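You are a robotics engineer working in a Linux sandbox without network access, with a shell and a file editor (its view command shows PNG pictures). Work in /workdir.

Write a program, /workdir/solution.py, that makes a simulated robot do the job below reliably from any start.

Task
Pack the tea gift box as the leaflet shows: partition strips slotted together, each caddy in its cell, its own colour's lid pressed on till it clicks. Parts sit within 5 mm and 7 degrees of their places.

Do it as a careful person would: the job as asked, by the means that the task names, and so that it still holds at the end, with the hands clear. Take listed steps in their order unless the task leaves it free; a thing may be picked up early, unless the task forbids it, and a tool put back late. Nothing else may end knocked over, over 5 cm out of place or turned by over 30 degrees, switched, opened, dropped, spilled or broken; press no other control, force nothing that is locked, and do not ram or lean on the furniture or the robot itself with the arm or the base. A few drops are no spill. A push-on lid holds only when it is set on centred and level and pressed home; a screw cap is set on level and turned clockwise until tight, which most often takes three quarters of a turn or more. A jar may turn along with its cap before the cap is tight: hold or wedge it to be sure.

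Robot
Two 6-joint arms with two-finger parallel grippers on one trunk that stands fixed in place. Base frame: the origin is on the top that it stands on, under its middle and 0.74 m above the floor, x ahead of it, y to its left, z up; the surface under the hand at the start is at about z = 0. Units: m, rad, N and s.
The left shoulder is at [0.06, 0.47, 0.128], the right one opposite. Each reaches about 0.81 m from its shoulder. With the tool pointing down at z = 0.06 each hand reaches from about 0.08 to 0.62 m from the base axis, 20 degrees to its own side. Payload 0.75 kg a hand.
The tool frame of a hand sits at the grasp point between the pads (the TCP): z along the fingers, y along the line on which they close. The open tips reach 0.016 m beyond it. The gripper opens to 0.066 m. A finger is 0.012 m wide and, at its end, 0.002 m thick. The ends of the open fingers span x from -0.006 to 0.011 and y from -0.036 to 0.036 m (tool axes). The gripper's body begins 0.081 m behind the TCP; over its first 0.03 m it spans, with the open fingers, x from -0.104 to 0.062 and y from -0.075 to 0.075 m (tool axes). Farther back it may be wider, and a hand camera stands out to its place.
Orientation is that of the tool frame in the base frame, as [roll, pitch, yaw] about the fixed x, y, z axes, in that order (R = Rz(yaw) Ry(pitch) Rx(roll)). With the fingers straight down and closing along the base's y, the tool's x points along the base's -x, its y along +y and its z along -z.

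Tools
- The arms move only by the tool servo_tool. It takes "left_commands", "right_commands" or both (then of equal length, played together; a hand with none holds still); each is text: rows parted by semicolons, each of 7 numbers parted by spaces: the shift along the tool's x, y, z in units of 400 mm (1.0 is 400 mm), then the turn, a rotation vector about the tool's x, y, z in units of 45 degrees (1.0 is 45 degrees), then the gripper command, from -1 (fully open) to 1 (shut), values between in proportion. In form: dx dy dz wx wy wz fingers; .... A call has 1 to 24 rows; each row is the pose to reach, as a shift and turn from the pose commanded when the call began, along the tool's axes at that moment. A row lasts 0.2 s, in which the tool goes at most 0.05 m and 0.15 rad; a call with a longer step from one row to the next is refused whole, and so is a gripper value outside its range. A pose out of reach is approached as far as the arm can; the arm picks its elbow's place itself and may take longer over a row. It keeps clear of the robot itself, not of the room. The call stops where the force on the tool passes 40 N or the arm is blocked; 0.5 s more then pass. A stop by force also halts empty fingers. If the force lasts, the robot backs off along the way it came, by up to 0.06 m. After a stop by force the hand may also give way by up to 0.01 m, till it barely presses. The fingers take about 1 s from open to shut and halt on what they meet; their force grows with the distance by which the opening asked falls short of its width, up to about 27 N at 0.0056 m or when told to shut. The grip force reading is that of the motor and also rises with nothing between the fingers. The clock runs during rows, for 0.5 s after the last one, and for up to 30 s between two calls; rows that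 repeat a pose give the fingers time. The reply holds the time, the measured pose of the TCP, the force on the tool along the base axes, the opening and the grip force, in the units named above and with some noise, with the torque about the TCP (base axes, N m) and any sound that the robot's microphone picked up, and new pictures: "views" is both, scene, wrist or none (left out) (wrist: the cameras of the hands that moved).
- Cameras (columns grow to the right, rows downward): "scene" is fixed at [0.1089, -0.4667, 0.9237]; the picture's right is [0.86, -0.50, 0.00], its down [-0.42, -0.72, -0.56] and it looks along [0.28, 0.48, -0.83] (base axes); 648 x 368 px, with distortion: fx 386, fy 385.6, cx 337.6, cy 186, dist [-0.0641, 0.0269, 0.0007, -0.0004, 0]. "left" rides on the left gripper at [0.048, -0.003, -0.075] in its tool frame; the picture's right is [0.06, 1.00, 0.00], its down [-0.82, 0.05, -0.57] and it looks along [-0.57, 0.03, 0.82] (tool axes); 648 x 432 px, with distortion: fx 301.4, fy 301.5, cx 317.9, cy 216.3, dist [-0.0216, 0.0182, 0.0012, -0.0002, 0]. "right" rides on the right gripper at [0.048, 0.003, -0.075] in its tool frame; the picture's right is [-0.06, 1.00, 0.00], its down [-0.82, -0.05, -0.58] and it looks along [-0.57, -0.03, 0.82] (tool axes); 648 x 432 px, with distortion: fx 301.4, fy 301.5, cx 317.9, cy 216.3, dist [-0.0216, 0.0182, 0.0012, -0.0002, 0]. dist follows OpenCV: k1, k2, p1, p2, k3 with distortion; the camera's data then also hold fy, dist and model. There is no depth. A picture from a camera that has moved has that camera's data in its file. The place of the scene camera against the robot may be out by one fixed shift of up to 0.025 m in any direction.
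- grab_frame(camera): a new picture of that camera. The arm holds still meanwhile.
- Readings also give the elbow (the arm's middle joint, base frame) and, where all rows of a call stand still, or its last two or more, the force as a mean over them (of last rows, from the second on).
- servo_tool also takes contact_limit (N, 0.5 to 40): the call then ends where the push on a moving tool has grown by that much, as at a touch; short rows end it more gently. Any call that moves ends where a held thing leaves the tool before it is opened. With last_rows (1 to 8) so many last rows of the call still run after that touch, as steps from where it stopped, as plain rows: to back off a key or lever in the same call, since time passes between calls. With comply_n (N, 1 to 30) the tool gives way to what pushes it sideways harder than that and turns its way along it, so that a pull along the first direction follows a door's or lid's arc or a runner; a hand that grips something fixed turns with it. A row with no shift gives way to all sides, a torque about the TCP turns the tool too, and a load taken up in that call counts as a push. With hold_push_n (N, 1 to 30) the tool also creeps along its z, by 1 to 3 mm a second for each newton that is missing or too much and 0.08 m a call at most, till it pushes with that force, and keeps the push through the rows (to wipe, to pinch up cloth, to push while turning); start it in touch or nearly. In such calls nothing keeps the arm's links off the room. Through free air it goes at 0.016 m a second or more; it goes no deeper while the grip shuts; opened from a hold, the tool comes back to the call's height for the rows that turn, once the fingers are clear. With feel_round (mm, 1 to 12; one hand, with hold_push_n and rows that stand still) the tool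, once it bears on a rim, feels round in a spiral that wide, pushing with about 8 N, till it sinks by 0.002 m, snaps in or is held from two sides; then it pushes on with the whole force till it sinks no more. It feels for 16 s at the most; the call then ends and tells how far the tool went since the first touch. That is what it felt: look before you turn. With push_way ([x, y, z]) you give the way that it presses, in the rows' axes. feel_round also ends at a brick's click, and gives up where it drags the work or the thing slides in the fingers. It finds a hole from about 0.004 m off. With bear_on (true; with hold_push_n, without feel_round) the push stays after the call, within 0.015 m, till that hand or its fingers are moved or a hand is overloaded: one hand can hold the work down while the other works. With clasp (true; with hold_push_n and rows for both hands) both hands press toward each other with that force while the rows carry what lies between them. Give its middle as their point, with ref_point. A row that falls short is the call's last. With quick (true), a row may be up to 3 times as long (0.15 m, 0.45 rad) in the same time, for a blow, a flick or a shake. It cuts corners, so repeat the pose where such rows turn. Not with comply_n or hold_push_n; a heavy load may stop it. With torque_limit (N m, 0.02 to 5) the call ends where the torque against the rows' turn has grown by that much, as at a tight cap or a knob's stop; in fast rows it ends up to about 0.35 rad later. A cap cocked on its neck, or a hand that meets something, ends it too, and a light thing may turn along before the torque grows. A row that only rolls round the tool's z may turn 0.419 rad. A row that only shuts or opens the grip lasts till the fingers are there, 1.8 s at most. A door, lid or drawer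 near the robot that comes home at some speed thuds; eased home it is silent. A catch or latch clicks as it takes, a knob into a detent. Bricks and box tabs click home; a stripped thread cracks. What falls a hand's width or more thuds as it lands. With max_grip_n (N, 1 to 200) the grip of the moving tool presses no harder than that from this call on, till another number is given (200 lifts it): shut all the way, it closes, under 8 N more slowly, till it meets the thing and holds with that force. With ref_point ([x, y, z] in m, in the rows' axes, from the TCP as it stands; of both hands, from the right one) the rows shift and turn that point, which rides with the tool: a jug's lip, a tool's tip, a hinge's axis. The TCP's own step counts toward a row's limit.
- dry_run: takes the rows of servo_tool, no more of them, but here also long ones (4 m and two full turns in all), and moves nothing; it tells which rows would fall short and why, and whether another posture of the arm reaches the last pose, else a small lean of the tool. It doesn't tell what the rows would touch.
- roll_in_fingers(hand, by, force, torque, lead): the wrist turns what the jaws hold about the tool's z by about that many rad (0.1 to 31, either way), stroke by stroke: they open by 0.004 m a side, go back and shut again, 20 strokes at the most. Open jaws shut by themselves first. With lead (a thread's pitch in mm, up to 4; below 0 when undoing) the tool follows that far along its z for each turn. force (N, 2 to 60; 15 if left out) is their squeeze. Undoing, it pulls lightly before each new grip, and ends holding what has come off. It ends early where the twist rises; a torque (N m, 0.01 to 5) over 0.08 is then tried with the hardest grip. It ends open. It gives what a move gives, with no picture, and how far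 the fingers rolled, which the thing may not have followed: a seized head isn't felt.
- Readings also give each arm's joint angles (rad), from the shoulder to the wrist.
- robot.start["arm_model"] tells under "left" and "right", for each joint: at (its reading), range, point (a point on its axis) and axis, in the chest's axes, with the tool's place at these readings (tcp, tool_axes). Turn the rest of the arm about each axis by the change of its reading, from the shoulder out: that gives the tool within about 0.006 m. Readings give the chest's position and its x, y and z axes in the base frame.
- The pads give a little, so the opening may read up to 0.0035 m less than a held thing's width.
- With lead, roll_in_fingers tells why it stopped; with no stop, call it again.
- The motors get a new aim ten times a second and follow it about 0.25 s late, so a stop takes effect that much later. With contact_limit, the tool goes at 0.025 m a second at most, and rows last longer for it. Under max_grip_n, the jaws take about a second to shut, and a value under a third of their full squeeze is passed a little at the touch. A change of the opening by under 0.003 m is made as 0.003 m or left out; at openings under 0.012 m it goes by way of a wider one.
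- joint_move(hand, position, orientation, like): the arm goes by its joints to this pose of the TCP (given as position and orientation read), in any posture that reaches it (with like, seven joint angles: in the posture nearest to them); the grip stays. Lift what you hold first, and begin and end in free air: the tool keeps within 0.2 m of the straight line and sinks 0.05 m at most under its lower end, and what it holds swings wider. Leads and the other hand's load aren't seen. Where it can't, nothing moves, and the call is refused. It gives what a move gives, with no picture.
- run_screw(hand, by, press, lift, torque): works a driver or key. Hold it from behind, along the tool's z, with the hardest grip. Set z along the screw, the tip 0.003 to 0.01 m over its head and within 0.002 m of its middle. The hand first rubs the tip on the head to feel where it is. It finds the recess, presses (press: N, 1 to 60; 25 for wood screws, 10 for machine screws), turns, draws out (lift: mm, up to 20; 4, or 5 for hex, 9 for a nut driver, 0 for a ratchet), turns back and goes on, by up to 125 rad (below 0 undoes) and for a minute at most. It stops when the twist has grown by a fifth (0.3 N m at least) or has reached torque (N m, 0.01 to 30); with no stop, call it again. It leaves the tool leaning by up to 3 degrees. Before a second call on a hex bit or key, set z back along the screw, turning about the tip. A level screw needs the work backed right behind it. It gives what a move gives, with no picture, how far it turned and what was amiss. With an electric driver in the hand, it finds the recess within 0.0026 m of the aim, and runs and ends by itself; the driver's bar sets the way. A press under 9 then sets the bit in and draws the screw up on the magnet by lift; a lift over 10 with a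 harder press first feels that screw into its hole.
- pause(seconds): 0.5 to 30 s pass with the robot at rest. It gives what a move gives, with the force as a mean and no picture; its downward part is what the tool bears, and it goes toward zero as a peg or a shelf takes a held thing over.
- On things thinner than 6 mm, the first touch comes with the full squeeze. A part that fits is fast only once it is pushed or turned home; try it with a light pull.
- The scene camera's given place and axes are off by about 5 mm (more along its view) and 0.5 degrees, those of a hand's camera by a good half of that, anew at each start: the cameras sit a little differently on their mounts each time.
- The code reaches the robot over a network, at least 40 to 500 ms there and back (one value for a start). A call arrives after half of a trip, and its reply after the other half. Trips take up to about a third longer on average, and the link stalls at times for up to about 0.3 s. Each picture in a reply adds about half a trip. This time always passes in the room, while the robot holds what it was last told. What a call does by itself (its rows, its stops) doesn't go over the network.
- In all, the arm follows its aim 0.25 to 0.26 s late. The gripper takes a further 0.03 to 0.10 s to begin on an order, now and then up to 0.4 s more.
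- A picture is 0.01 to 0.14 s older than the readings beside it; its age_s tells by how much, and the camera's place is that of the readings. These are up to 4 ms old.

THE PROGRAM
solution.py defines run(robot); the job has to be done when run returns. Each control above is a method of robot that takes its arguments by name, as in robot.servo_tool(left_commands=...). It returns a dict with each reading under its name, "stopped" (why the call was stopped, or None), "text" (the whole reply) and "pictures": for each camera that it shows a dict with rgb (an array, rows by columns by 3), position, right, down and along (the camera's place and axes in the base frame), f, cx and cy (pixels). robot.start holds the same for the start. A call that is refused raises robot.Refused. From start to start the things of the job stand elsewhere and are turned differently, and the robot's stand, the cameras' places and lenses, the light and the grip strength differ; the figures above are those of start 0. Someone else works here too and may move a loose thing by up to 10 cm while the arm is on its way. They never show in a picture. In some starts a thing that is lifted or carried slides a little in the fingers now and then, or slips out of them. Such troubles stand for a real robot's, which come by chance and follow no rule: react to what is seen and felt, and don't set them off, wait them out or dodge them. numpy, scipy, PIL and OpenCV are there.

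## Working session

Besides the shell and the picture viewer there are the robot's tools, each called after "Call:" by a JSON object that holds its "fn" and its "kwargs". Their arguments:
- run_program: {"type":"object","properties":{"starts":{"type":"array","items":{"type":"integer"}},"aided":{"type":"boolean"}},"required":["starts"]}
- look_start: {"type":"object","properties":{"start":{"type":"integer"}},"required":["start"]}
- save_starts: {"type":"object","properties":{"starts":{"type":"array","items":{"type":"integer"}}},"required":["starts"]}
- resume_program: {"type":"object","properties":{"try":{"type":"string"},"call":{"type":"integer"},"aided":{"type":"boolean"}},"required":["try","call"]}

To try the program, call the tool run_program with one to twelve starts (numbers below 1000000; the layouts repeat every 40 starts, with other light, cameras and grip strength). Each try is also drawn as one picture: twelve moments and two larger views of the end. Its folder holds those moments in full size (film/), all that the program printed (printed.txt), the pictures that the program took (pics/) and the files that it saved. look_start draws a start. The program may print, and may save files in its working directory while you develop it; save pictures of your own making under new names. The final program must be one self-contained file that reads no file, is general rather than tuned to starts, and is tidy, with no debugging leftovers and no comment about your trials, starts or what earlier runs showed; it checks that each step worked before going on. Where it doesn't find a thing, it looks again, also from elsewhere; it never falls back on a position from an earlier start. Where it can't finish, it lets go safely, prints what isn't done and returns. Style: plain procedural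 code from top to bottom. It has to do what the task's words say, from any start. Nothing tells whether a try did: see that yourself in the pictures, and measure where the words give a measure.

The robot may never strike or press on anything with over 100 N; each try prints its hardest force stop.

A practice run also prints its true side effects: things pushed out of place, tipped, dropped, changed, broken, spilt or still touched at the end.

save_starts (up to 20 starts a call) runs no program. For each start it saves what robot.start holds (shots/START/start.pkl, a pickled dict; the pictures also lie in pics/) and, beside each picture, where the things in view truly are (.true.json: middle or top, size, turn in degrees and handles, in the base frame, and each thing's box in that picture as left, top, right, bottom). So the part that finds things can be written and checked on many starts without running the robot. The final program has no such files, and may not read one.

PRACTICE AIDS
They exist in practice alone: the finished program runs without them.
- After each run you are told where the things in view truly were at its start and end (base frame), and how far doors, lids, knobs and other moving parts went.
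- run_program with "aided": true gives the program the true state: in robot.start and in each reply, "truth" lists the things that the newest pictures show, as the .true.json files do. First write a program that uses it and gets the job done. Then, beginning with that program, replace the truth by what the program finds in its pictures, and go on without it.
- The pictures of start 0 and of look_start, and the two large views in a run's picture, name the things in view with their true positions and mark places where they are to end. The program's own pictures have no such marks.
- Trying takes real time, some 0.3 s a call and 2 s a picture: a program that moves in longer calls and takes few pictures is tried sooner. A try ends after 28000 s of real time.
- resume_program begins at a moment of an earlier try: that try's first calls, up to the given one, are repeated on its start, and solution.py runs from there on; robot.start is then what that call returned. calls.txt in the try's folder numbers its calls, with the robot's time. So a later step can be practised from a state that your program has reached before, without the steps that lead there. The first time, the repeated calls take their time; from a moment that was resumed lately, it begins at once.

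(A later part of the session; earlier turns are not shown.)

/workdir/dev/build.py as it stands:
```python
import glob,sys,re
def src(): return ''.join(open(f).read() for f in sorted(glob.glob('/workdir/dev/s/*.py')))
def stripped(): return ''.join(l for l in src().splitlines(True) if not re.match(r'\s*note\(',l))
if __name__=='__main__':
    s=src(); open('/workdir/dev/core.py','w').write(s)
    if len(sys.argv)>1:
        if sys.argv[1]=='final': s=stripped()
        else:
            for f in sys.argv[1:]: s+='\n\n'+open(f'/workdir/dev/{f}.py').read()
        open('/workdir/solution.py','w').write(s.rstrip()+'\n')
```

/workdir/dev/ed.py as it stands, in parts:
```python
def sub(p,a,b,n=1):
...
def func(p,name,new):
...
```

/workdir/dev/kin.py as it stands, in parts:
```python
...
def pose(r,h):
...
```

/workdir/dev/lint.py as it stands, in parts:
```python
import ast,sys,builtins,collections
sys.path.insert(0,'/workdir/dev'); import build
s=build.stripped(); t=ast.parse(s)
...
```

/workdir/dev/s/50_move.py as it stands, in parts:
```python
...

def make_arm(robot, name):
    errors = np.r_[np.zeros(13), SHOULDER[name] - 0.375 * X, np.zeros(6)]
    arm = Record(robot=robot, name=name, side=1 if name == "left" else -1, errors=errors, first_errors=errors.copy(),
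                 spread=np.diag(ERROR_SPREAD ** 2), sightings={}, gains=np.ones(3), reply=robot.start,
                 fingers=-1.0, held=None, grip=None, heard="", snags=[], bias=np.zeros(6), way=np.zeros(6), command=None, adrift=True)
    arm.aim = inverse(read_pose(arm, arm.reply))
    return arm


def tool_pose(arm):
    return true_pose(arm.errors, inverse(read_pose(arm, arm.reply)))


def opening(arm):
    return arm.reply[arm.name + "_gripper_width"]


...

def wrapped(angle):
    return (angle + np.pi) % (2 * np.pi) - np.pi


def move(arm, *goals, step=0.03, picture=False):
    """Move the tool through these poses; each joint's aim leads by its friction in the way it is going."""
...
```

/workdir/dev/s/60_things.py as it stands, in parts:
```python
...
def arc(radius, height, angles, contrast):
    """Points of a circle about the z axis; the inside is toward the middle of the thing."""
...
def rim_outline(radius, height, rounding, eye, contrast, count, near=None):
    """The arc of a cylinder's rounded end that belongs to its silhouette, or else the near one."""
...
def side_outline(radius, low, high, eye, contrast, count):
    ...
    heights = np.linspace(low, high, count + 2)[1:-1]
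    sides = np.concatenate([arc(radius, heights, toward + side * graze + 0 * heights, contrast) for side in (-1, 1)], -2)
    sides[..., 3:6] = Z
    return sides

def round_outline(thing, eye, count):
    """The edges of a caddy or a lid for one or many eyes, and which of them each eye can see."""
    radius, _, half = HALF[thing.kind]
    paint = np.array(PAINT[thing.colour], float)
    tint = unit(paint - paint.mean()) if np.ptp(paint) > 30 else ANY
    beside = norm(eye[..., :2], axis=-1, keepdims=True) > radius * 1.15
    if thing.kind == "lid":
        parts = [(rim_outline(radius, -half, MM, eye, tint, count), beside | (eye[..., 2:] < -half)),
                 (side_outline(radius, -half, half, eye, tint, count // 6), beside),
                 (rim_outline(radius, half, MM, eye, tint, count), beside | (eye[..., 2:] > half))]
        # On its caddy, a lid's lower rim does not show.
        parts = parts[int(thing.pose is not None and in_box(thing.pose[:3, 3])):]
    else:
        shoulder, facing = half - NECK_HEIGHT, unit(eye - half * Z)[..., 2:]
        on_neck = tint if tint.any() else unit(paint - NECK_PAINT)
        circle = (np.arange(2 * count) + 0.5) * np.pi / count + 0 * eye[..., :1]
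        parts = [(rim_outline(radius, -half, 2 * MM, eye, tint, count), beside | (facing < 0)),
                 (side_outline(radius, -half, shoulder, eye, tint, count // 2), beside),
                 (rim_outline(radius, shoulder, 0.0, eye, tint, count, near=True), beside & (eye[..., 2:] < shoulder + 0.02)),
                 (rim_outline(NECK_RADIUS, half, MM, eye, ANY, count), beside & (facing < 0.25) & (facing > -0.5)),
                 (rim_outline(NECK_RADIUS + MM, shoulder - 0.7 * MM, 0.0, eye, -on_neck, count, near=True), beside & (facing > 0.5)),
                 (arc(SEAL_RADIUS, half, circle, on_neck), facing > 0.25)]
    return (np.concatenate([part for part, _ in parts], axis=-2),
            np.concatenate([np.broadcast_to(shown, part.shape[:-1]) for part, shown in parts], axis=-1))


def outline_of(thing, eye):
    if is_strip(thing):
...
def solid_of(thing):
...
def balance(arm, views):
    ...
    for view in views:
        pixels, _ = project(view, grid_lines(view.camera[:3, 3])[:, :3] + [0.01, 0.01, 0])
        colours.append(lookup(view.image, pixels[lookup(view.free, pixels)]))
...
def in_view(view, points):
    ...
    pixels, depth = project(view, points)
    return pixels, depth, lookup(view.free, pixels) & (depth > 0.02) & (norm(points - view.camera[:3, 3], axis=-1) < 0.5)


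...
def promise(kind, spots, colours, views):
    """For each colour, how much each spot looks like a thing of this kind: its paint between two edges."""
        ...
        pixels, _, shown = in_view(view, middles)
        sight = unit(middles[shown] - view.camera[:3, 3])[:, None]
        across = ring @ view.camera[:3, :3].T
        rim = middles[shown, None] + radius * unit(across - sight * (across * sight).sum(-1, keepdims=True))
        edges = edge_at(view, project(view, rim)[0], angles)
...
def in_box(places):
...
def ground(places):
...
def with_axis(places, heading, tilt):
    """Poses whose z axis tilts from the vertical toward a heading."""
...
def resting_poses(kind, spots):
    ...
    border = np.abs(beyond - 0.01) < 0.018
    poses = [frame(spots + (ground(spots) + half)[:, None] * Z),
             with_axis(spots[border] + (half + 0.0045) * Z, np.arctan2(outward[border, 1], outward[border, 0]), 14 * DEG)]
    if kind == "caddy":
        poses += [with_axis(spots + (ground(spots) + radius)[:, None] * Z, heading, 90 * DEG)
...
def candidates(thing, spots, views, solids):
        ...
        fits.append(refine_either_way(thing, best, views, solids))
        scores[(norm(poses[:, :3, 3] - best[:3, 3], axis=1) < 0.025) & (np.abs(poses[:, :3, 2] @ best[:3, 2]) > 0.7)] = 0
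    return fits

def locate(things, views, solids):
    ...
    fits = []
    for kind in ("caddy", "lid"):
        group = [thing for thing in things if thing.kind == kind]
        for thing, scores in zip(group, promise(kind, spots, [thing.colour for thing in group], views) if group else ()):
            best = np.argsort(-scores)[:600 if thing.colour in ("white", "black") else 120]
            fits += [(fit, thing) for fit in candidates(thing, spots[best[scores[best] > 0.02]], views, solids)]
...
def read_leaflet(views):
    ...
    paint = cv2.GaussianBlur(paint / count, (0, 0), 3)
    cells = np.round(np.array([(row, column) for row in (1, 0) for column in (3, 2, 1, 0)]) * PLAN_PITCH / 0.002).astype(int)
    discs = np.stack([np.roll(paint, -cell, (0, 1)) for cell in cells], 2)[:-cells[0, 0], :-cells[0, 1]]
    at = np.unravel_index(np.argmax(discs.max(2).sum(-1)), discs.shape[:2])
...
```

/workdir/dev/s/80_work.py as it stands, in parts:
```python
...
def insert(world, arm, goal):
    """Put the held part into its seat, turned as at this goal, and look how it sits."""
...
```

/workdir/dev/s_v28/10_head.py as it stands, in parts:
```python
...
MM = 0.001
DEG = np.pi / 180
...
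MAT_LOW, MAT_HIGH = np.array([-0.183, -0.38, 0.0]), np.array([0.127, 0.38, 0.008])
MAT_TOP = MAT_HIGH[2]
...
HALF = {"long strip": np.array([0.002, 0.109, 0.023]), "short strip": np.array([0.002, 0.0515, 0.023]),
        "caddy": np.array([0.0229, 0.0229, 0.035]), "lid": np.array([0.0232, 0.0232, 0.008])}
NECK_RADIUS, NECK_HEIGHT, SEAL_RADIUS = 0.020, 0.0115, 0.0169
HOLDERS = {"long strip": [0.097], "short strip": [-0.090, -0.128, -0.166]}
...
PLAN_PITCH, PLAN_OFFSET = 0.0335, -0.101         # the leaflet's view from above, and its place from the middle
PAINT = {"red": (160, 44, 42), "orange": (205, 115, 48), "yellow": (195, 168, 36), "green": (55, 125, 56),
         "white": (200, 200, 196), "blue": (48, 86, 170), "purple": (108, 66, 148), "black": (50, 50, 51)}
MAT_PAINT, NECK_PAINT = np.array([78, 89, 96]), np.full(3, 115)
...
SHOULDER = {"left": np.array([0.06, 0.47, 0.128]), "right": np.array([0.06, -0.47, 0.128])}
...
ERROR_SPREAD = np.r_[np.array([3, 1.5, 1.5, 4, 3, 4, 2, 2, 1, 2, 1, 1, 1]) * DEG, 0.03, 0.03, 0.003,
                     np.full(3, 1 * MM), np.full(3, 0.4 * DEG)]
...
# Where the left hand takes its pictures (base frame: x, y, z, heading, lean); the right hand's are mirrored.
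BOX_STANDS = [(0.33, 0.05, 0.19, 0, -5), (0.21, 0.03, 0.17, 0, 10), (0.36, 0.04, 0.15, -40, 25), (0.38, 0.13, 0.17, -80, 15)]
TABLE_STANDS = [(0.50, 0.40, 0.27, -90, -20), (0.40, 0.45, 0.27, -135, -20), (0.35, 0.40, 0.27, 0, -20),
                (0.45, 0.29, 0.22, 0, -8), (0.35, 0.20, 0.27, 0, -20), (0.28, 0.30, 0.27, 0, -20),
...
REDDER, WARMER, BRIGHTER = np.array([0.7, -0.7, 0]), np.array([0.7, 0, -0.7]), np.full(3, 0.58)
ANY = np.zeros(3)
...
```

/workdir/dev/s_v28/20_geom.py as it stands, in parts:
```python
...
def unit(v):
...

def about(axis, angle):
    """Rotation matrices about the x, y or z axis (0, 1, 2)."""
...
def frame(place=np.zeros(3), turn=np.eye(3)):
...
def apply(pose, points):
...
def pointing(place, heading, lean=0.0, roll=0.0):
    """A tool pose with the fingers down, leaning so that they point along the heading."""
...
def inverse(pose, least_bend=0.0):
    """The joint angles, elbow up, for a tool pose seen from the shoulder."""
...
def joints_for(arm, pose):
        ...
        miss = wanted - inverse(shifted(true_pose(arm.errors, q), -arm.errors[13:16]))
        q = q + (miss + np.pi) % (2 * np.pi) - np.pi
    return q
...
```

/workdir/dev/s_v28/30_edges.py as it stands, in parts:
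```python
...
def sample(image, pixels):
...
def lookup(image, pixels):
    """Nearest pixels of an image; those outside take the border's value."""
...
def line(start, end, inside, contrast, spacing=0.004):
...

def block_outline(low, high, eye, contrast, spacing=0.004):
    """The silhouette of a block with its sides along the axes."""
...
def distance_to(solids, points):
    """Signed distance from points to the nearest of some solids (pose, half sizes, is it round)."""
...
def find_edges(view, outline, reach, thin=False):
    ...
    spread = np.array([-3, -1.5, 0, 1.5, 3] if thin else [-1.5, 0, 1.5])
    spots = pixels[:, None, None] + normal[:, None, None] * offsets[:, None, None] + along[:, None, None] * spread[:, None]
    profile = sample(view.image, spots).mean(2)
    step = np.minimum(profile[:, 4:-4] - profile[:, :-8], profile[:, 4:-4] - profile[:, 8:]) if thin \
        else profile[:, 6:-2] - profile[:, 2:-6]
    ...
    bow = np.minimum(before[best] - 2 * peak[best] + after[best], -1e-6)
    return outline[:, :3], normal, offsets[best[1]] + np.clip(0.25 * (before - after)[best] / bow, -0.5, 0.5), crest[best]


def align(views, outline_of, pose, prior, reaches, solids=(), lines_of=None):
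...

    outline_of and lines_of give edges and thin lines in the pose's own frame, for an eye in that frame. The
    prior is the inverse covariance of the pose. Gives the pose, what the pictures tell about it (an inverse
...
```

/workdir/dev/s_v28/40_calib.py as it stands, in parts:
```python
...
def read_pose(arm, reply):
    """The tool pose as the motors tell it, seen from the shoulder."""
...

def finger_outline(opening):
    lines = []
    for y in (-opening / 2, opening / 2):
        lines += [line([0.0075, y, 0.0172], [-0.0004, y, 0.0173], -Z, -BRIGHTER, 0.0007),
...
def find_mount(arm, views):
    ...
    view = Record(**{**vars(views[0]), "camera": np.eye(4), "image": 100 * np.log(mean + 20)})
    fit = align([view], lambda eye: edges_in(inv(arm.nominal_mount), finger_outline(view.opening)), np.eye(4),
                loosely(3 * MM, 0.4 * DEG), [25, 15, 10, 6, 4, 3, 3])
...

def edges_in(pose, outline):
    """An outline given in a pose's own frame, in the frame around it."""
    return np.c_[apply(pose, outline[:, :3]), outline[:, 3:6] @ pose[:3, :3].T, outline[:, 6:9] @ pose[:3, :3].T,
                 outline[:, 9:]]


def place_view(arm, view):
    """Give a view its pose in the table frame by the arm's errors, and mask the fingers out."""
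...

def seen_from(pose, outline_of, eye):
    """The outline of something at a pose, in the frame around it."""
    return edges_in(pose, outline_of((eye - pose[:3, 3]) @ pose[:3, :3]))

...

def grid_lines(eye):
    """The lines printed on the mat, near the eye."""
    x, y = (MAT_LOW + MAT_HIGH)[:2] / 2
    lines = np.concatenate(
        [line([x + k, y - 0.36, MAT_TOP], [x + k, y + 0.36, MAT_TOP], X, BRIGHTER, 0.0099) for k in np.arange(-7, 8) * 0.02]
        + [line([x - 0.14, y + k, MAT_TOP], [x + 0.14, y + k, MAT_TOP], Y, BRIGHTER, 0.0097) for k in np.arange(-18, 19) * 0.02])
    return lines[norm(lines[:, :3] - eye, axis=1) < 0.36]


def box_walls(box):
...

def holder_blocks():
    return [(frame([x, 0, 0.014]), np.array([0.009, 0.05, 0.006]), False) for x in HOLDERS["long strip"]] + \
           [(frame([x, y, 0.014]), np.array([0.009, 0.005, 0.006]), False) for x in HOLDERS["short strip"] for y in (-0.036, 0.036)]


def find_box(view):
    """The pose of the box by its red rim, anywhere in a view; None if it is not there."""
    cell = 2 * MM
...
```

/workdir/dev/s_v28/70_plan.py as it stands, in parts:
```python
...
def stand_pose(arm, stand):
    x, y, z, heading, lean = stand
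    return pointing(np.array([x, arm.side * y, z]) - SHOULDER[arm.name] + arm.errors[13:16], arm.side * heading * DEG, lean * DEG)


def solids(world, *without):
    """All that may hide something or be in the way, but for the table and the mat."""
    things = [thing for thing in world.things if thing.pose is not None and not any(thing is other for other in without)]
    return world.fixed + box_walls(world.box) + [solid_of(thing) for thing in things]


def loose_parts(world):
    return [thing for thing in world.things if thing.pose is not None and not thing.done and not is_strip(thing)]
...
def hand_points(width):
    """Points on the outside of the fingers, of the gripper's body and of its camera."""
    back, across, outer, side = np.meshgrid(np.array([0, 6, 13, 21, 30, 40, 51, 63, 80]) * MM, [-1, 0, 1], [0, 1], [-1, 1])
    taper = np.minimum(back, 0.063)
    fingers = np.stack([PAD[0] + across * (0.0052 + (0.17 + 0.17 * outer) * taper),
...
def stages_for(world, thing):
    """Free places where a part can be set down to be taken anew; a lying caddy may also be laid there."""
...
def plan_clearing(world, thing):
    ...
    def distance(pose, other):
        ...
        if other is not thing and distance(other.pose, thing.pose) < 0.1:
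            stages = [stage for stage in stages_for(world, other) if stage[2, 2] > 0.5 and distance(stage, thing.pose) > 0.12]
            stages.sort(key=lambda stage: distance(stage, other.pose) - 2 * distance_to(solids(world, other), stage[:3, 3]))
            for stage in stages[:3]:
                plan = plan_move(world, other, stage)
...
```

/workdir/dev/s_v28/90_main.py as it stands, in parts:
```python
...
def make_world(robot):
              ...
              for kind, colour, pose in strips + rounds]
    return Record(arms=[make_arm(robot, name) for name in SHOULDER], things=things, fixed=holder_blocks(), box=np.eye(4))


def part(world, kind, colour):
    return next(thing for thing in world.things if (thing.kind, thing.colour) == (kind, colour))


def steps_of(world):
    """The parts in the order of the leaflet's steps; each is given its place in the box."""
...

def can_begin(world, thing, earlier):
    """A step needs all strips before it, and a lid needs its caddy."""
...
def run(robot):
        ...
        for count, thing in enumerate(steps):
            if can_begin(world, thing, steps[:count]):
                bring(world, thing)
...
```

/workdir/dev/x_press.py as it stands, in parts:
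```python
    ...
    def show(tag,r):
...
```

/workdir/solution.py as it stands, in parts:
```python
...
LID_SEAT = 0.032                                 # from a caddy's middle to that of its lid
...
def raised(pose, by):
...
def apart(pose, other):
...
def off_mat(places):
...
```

```bash
cd /workdir/dev; cat > /tmp/e.py <<'EOF'
import sys,re,glob; sys.path.insert(0,'/workdir/dev')
from ed import sub, func
sub('10','BOX_STANDS = [(0.33, 0.05, 0.19, 0, -5), (0.21, 0.03, 0.17, 0, 10), (0.36, 0.04, 0.15, -40, 25), (0.38, 0.13, 0.17, -80, 15)]',
 'BOX_STANDS = [(0.33, 0.05, 0.19, 0, -5), (0.21, 0.03, 0.17, 0, 10), (0.36, 0.04, 0.15, -40, 25),\n              (0.38, 0.13, 0.17, -80, 15)]')
sub('30','''    spots = pixels[:, None, None] + normal[:, None, None] * offsets[:, None, None] + along[:, None, None] * spread[:, None]
    profile = sample(view.image, spots).mean(2)
''','''    across = pixels[:, None, None] + normal[:, None, None] * offsets[:, None, None]
    profile = sample(view.image, across + along[:, None, None] * spread[:, None]).mean(2)
''')
sub('30','''    return outline[:, :3], normal, offsets[best[1]] + np.clip(0.25 * (before - after)[best] / bow, -0.5, 0.5), crest[best]
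''','''    found = offsets[best[1]] + np.clip(0.25 * (before - after)[best] / bow, -0.5, 0.5)
    return outline[:, :3], normal, found, crest[best]
''')
func('40','grid_lines','''
def grid_lines(eye):
    """The lines printed on the mat, near the eye."""
    middle = (MAT_LOW + MAT_HIGH) * [0.5, 0.5, 0] + MAT_TOP * Z
    lines = np.concatenate(
        [line(middle + [x, -0.36, 0], middle + [x, 0.36, 0], X, BRIGHTER, 0.0099) for x in np.arange(-7, 8) * 0.02] +
        [line(middle + [-0.14, y, 0], middle + [0.14, y, 0], Y, BRIGHTER, 0.0097) for y in np.arange(-18, 19) * 0.02])
    return lines[norm(lines[:, :3] - eye, axis=1) < 0.36]
''')
func('40','holder_blocks','''
def holder_blocks():
    """The slotted blocks on the mat in which the strips stand."""
    blocks = [(x, 0, 0.05) for x in HOLDERS["long strip"]]
    blocks += [(x, y, 0.005) for x in HOLDERS["short strip"] for y in (-0.036, 0.036)]
    return [(frame([x, y, 0.014]), np.array([0.009, half, 0.006]), False) for x, y, half in blocks]
''')
func('50','make_arm','''
def make_arm(robot, name):
    """All that is kept about an arm.

    errors, spread and sightings are its calibration; bias is what that left unexplained in the last picture.
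    aim is the joint angles that it was last sent to, way the direction in which each joint last went.
    held is the part in its fingers, grip that part's pose in the tool frame; snags are grasps that went wrong.
    """
    errors = np.r_[np.zeros(13), SHOULDER[name] - 0.375 * X, np.zeros(6)]
    arm = Record(robot=robot, name=name, side=1 if name == "left" else -1, reply=robot.start, heard="",
                 errors=errors, first_errors=errors.copy(), spread=np.diag(ERROR_SPREAD ** 2), sightings={},
                 bias=np.zeros(6), gains=np.ones(3), way=np.zeros(6), command=None, adrift=True,
                 fingers=-1.0, held=None, grip=None, snags=[])
    arm.aim = inverse(read_pose(arm, arm.reply))
    return arm
''')
sub('60','''    sides = np.concatenate([arc(radius, heights, toward + side * graze + 0 * heights, contrast) for side in (-1, 1)], -2)
''','''    sides = np.concatenate([arc(radius, heights, toward + way * graze + 0 * heights, contrast) for way in (-1, 1)], -2)
''')
func('60','round_outline','''
def round_outline(thing, eye, count):
    """The edges of a caddy or a lid for one or many eyes, and which of them each eye can see."""
    radius, _, half = HALF[thing.kind]
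    paint = np.array(PAINT[thing.colour], float)
    tint = unit(paint - paint.mean()) if np.ptp(paint) > 30 else ANY
    beside, level = norm(eye[..., :2], axis=-1, keepdims=True) > radius * 1.15, eye[..., 2:]
    if thing.kind == "lid":
        pieces = [(rim_outline(radius, -half, MM, eye, tint, count), beside | (level < -half)),
                  (side_outline(radius, -half, half, eye, tint, count // 6), beside),
                  (rim_outline(radius, half, MM, eye, tint, count), beside | (level > half))]
        # On its caddy, a lid's lower rim does not show.
        pieces = pieces[int(thing.pose is not None and in_box(thing.pose[:3, 3])):]
    else:
        shoulder, facing = half - NECK_HEIGHT, unit(eye - half * Z)[..., 2:]
        on_neck = tint if tint.any() else unit(paint - NECK_PAINT)
        circle = (np.arange(2 * count) + 0.5) * np.pi / count + 0 * eye[..., :1]
        neck_foot = rim_outline(NECK_RADIUS + MM, shoulder - 0.7 * MM, 0.0, eye, -on_neck, count, near=True)
        pieces = [(rim_outline(radius, -half, 2 * MM, eye, tint, count), beside | (facing < 0)),
                  (side_outline(radius, -half, shoulder, eye, tint, count // 2), beside),
                  (rim_outline(radius, shoulder, 0.0, eye, tint, count, near=True), beside & (level < shoulder + 0.02)),
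                  (rim_outline(NECK_RADIUS, half, MM, eye, ANY, count), beside & (facing < 0.25) & (facing > -0.5)),
                  (neck_foot, beside & (facing > 0.5)),
                  (arc(SEAL_RADIUS, half, circle, on_neck), facing > 0.25)]
    return (np.concatenate([piece for piece, _ in pieces], axis=-2),
            np.concatenate([np.broadcast_to(shown, piece.shape[:-1]) for piece, shown in pieces], axis=-1))
''')
sub('60','''    return pixels, depth, lookup(view.free, pixels) & (depth > 0.02) & (norm(points - view.camera[:3, 3], axis=-1) < 0.5)
''','''    near = norm(points - view.camera[:3, 3], axis=-1) < 0.5
    return pixels, depth, lookup(view.free, pixels) & (depth > 0.02) & near
''')
sub('60','''    poses = [frame(spots + (ground(spots) + half)[:, None] * Z),
             with_axis(spots[border] + (half + 0.0045) * Z, np.arctan2(outward[border, 1], outward[border, 0]), 14 * DEG)]
''','''    downhill = np.arctan2(outward[border, 1], outward[border, 0])
    poses = [frame(spots + (ground(spots) + half)[:, None] * Z),
             with_axis(spots[border] + (half + 0.0045) * Z, downhill, 14 * DEG)]
''')
sub('60','''        scores[(norm(poses[:, :3, 3] - best[:3, 3], axis=1) < 0.025) & (np.abs(poses[:, :3, 2] @ best[:3, 2]) > 0.7)] = 0
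''','''        alike = (norm(poses[:, :3, 3] - best[:3, 3], axis=1) < 0.025) & (np.abs(poses[:, :3, 2] @ best[:3, 2]) > 0.7)
        scores[alike] = 0
''')
sub('60','''    for kind in ("caddy", "lid"):
        group = [thing for thing in things if thing.kind == kind]
        for thing, scores in zip(group, promise(kind, spots, [thing.colour for thing in group], views) if group else ()):
''','''    for kind in sorted({thing.kind for thing in things}):
        group = [thing for thing in things if thing.kind == kind]
        for thing, scores in zip(group, promise(kind, spots, [thing.colour for thing in group], views)):
''')
sub('60','''    cells = np.round(np.array([(row, column) for row in (1, 0) for column in (3, 2, 1, 0)]) * PLAN_PITCH / 0.002).astype(int)
''','''    cells = np.round(np.array(list(product((1, 0), (3, 2, 1, 0)))) * PLAN_PITCH / 0.002).astype(int)
''')
sub('60','''        sight = unit(middles[shown] - view.camera[:3, 3])[:, None]''','''        ray = unit(middles[shown] - view.camera[:3, 3])[:, None]''')
sub('60','unit(across - sight * (across * sight)','unit(across - ray * (across * ray)')
sub('70','''    return pointing(np.array([x, arm.side * y, z]) - SHOULDER[arm.name] + arm.errors[13:16], arm.side * heading * DEG, lean * DEG)
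''','''    place = np.array([x, arm.side * y, z]) - SHOULDER[arm.name] + arm.errors[13:16]
    return pointing(place, arm.side * heading * DEG, lean * DEG)
''')
sub('70','''    things = [thing for thing in world.things if thing.pose is not None and not any(thing is other for other in without)]
    return world.fixed + box_walls(world.box) + [solid_of(thing) for thing in things]
''','''    things = [thing for thing in world.things if not any(thing is other for other in without)]
    return world.fixed + box_walls(world.box) + [solid_of(thing) for thing in things if thing.pose is not None]
''')
sub('70','''    back, across, outer, side = np.meshgrid(np.array([0, 6, 13, 21, 30, 40, 51, 63, 80]) * MM, [-1, 0, 1], [0, 1], [-1, 1])
''','''    stations = np.array([0, 6, 13, 21, 30, 40, 51, 63, 80]) * MM
    back, across, outer, side = np.meshgrid(stations, [-1, 0, 1], [0, 1], [-1, 1])
''')
sub('70','''            stages = [stage for stage in stages_for(world, other) if stage[2, 2] > 0.5 and distance(stage, thing.pose) > 0.12]
            stages.sort(key=lambda stage: distance(stage, other.pose) - 2 * distance_to(solids(world, other), stage[:3, 3]))
''','''            stages, obstacles = stages_for(world, other), solids(world, other)
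            stages = [stage for stage in stages if stage[2, 2] > 0.5 and distance(stage, thing.pose) > 0.12]
            stages.sort(key=lambda stage: distance(stage, other.pose) - 2 * distance_to(obstacles, stage[:3, 3]))
''')
sub('90','''    return Record(arms=[make_arm(robot, name) for name in SHOULDER], things=things, fixed=holder_blocks(), box=np.eye(4))
''','''    arms = [make_arm(robot, name) for name in SHOULDER]
    return Record(arms=arms, things=things, fixed=holder_blocks(), box=np.eye(4))
''')
sub('90','def can_begin(world, thing, earlier)','def can_begin(thing, earlier)'); sub('90','can_begin(world, thing, steps','can_begin(thing, steps')
# the list of all solids gets a name of its own
for p in ('70','80'):
    f=glob.glob(f'/workdir/dev/s/{p}*')[0]; s=open(f).read(); s=re.sub(r'\bsolids\(world','known_solids(world',s); open(f,'w').write(s)
f=glob.glob('/workdir/dev/s/30*')[0]; s=open(f).read(); s=s.replace('outline_of and lines_of give','edges_of and lines_of give').replace('outline_of','edges_of'); open(f,'w').write(s)
sub('40','def seen_from(pose, outline_of, eye)','def seen_from(pose, edges_of, eye)'); sub('40','edges_in(pose, outline_of((eye','edges_in(pose, edges_of((eye')
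sub('40','def finger_outline(opening):','def finger_outline(width):'); sub('40','(-opening / 2, opening / 2)','(-width / 2, width / 2)')
sub('40','lambda eye: edges_in(inv(arm.nominal_mount)','lambda _: edges_in(inv(arm.nominal_mount)')
# helpers before their users
e='''def edges_in(pose, outline):
    """An outline given in a pose's own frame, in the frame around it."""
    return np.c_[apply(pose, outline[:, :3]), outline[:, 3:6] @ pose[:3, :3].T, outline[:, 6:9] @ pose[:3, :3].T,
                 outline[:, 9:]]


'''
sub('40',e,''); sub('30','def block_outline(',e+'def block_outline(')
w='''def wrapped(angle):
    return (angle + np.pi) % (2 * np.pi) - np.pi


'''
sub('50',w,''); sub('20','def about(',w+'def about('); sub('20','q = q + (miss + np.pi) % (2 * np.pi) - np.pi','q = q + wrapped(miss)')
pt='''def part(world, kind, colour):
    return next(thing for thing in world.things if (thing.kind, thing.colour) == (kind, colour))


'''
sub('90',pt,''); sub('70','def loose_parts(',pt+'def loose_parts(')
EOF
python /tmp/e.py && python lint.py
```

```text
LONG 1161 124 spots = spots[(distance_to(known_solids(world, thing), spots + 0.01 * Z) > 0.042) & (np.abs(off_mat(spots)[0]) > 0.028)]
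unused top ['run']
attr unused set()
```

```bash
cd /workdir/dev; cat > /tmp/e.py <<'EOF'
import sys,re,glob; sys.path.insert(0,'/workdir/dev')
from ed import sub, func
sub('70','''    spots = spots[(distance_to(known_solids(world, thing), spots + 0.01 * Z) > 0.042) & (np.abs(off_mat(spots)[0]) > 0.028)]
''','''    obstacles = known_solids(world, thing)
    spots = spots[(distance_to(obstacles, spots + 0.01 * Z) > 0.042) & (np.abs(off_mat(spots)[0]) > 0.028)]
''')
sub('70','''        roomy = spots[np.argsort(norm(spots - thing.pose[:3, 3], axis=1) - 3 * np.minimum(
            distance_to(known_solids(world, thing), spots), np.abs(off_mat(spots)[0]) + 0.04))[:5]]
''','''        room = np.minimum(distance_to(obstacles, spots), np.abs(off_mat(spots)[0]) + 0.04)
        roomy = spots[np.argsort(norm(spots - thing.pose[:3, 3], axis=1) - 3 * room)[:5]]
''')
func('80','covers','''
def covers(world, thing):
    """Whether this is a lid that sits on its caddy."""
    if thing.kind != "lid":
        return False
    caddy = part(world, "caddy", thing.colour)
    return caddy.done and apart(thing.pose, raised(caddy.pose, LID_SEAT)) < 0.009
''')
sub('80','''            for other in world.things:
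                if other.pose is None and (other is thing or other.searches < 2):''','''            for other in sorted(world.things, key=lambda other: other is thing):
                if other.pose is None and (other is thing or other.searches < 2):''')
def doc(p,head,text): 
    f=glob.glob(f'/workdir/dev/s/{p}*')[0]; s=open(f).read(); m=re.search(r'def '+head+r'\(.*\):\n',s); assert m and not s[m.end():].lstrip().startswith('"""'),head
    open(f,'w').write(s[:m.end()]+f'    """{text}"""\n'+s[m.end():])
doc('20','in_reach','Which of these tool poses the arm can take.')
doc('30','sample','An image\'s values at these pixels, interpolated.')
doc('30','line','The outline of a straight edge.')
doc('40','finger_outline','The edges of the fingers that the hand\'s camera sees, in the tool frame.')
doc('40','box_outline','The outer and inner edges of the box.')
doc('40','box_walls','The walls of the box as solids.')
doc('50','tool_pose','Where the tool is now, in the table frame.')
doc('50','take','Keep a call\'s readings, and the sounds that came with them.')
doc('50','check_load','Fingers that have shut too far have lost their part.')
doc('60','side_outline','The two straight sides of a cylinder\'s silhouette.')
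doc('60','ground','The height of what a thing rests on at these places.')
doc('70','stand_pose','The tool pose for one of the stands.')
doc('80','pick','') if False else None
sub('80','"""Take a part and lift it."""','"""Take a part and lift it; a wary hand first checks that the part\'s neighbours are still where they were."""')
doc('90','make_world','The arms and the parts. A part\'s pose is None as long as it has to be searched for.')
EOF
python /tmp/e.py && python lint.py && python build.py final && python -m py_compile /workdir/solution.py && wc /workdir/solution.py && grep -n -i -E "note\(|describe|debug|open\(|pickle|truth|trial|start [0-9]|TODO" /workdir/solution.py; grep -n "print(" /workdir/solution.py; cat t_sim.py | head -30; ls /workdir
```

```text
unused top ['run']
attr unused set()
 1710 11144 85493 /workdir/solution.py
1648:            print(f"{thing.colour} {thing.kind}: {trouble}")
1692:            print(f"The {arm.name} hand could not be parked: {trouble}")
1707:        print(f"Cannot go on: {trouble}")
1710:    print("Not done: " + ", ".join(undone) if undone else "The box is packed.")
import core,json,sys,time,glob,traceback; from core import *
from x_desc import describe
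core.describe=describe
EV=[]; CUR=['']
def note(*a):
    if a[0]=='TROUBLE': EV.append(f'{CUR[0]} {a[1]} {LAST[0]}')
    if a[0]=='plan': LAST[0]=' '.join(map(str,a[3:])); N[0]+=1
core.note=note; core.print=lambda *a:None; LAST=['']; N=[0]
class Robot:
    class Refused(Exception): pass
    start={f'{h}_{k}':v for h,s in (('left',1),('right',-1)) for k,v in (('position',[.32,.148*s,.23]),('orientation',[np.pi,0,np.pi]),('gripper_width',.066))}
W=[None]
def play(arm,aims,leads,look=False):
    poses=true_pose(arm.errors,aims); w=W[0]
    ok=in_reach(arm,poses)
    if not ok.all():
        q=aims[~ok][0]; hard=(q<JOINT_LOW-.1).any() or (q>JOINT_HIGH+.05).any() or (norm(apply(forward(q),GUARDED)-ARM_FOOT,axis=-1)<GUARD).any()
        if hard: EV.append(f'{CUR[0]} unreach {arm.name} {describe(poses[~ok][0])} {q.round(2)} {sys._getframe(2).f_code.co_name}')
    if np.abs(np.diff(np.r_[arm.aim[None],aims],axis=0)).max()>.6: EV.append(f'{CUR[0]} jump {sys._getframe(2).f_code.co_name}')
    pts=hand_points(opening(arm)); t=T[0]
    c=clearance(poses,pts,solids(w,arm.held,t,part(w,'caddy',t.colour) if t is not None and t.kind=='lid' else None))
    if c.min()<0.001: EV.append(f'{CUR[0]} near {c.min()*1e3:.0f} {describe(poses[c.argmin()])} {sys._getframe(2).f_code.co_name}')
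    arm.aim=aims[-1]; arm.command=forward(arm.aim); return True
T=[None]
core.play=play; core.reset_command=lambda arm:None; core.tool_pose=lambda arm:true_pose(arm.errors,arm.aim)
def opening(arm): return max((1-arm.fingers)/2*FULL_OPENING,2*HALF[T[0].kind][0]-MM if arm.fingers==1 else 0)
core.opening=opening; core.push=lambda arm:0
core.search_for=lambda w,t:setattr(t,'pose',t.last_seen); core.look=lambda w,a:Record(registered=True); core.sight=lambda w,a,t:None; core.review=lambda *a:None
def descend(arm,goal,entry): move(arm,goal,step=.01); return 0
core.descend=descend
__pycache__
dev
pics
runs
shots
solution.py
start0
tmp
```

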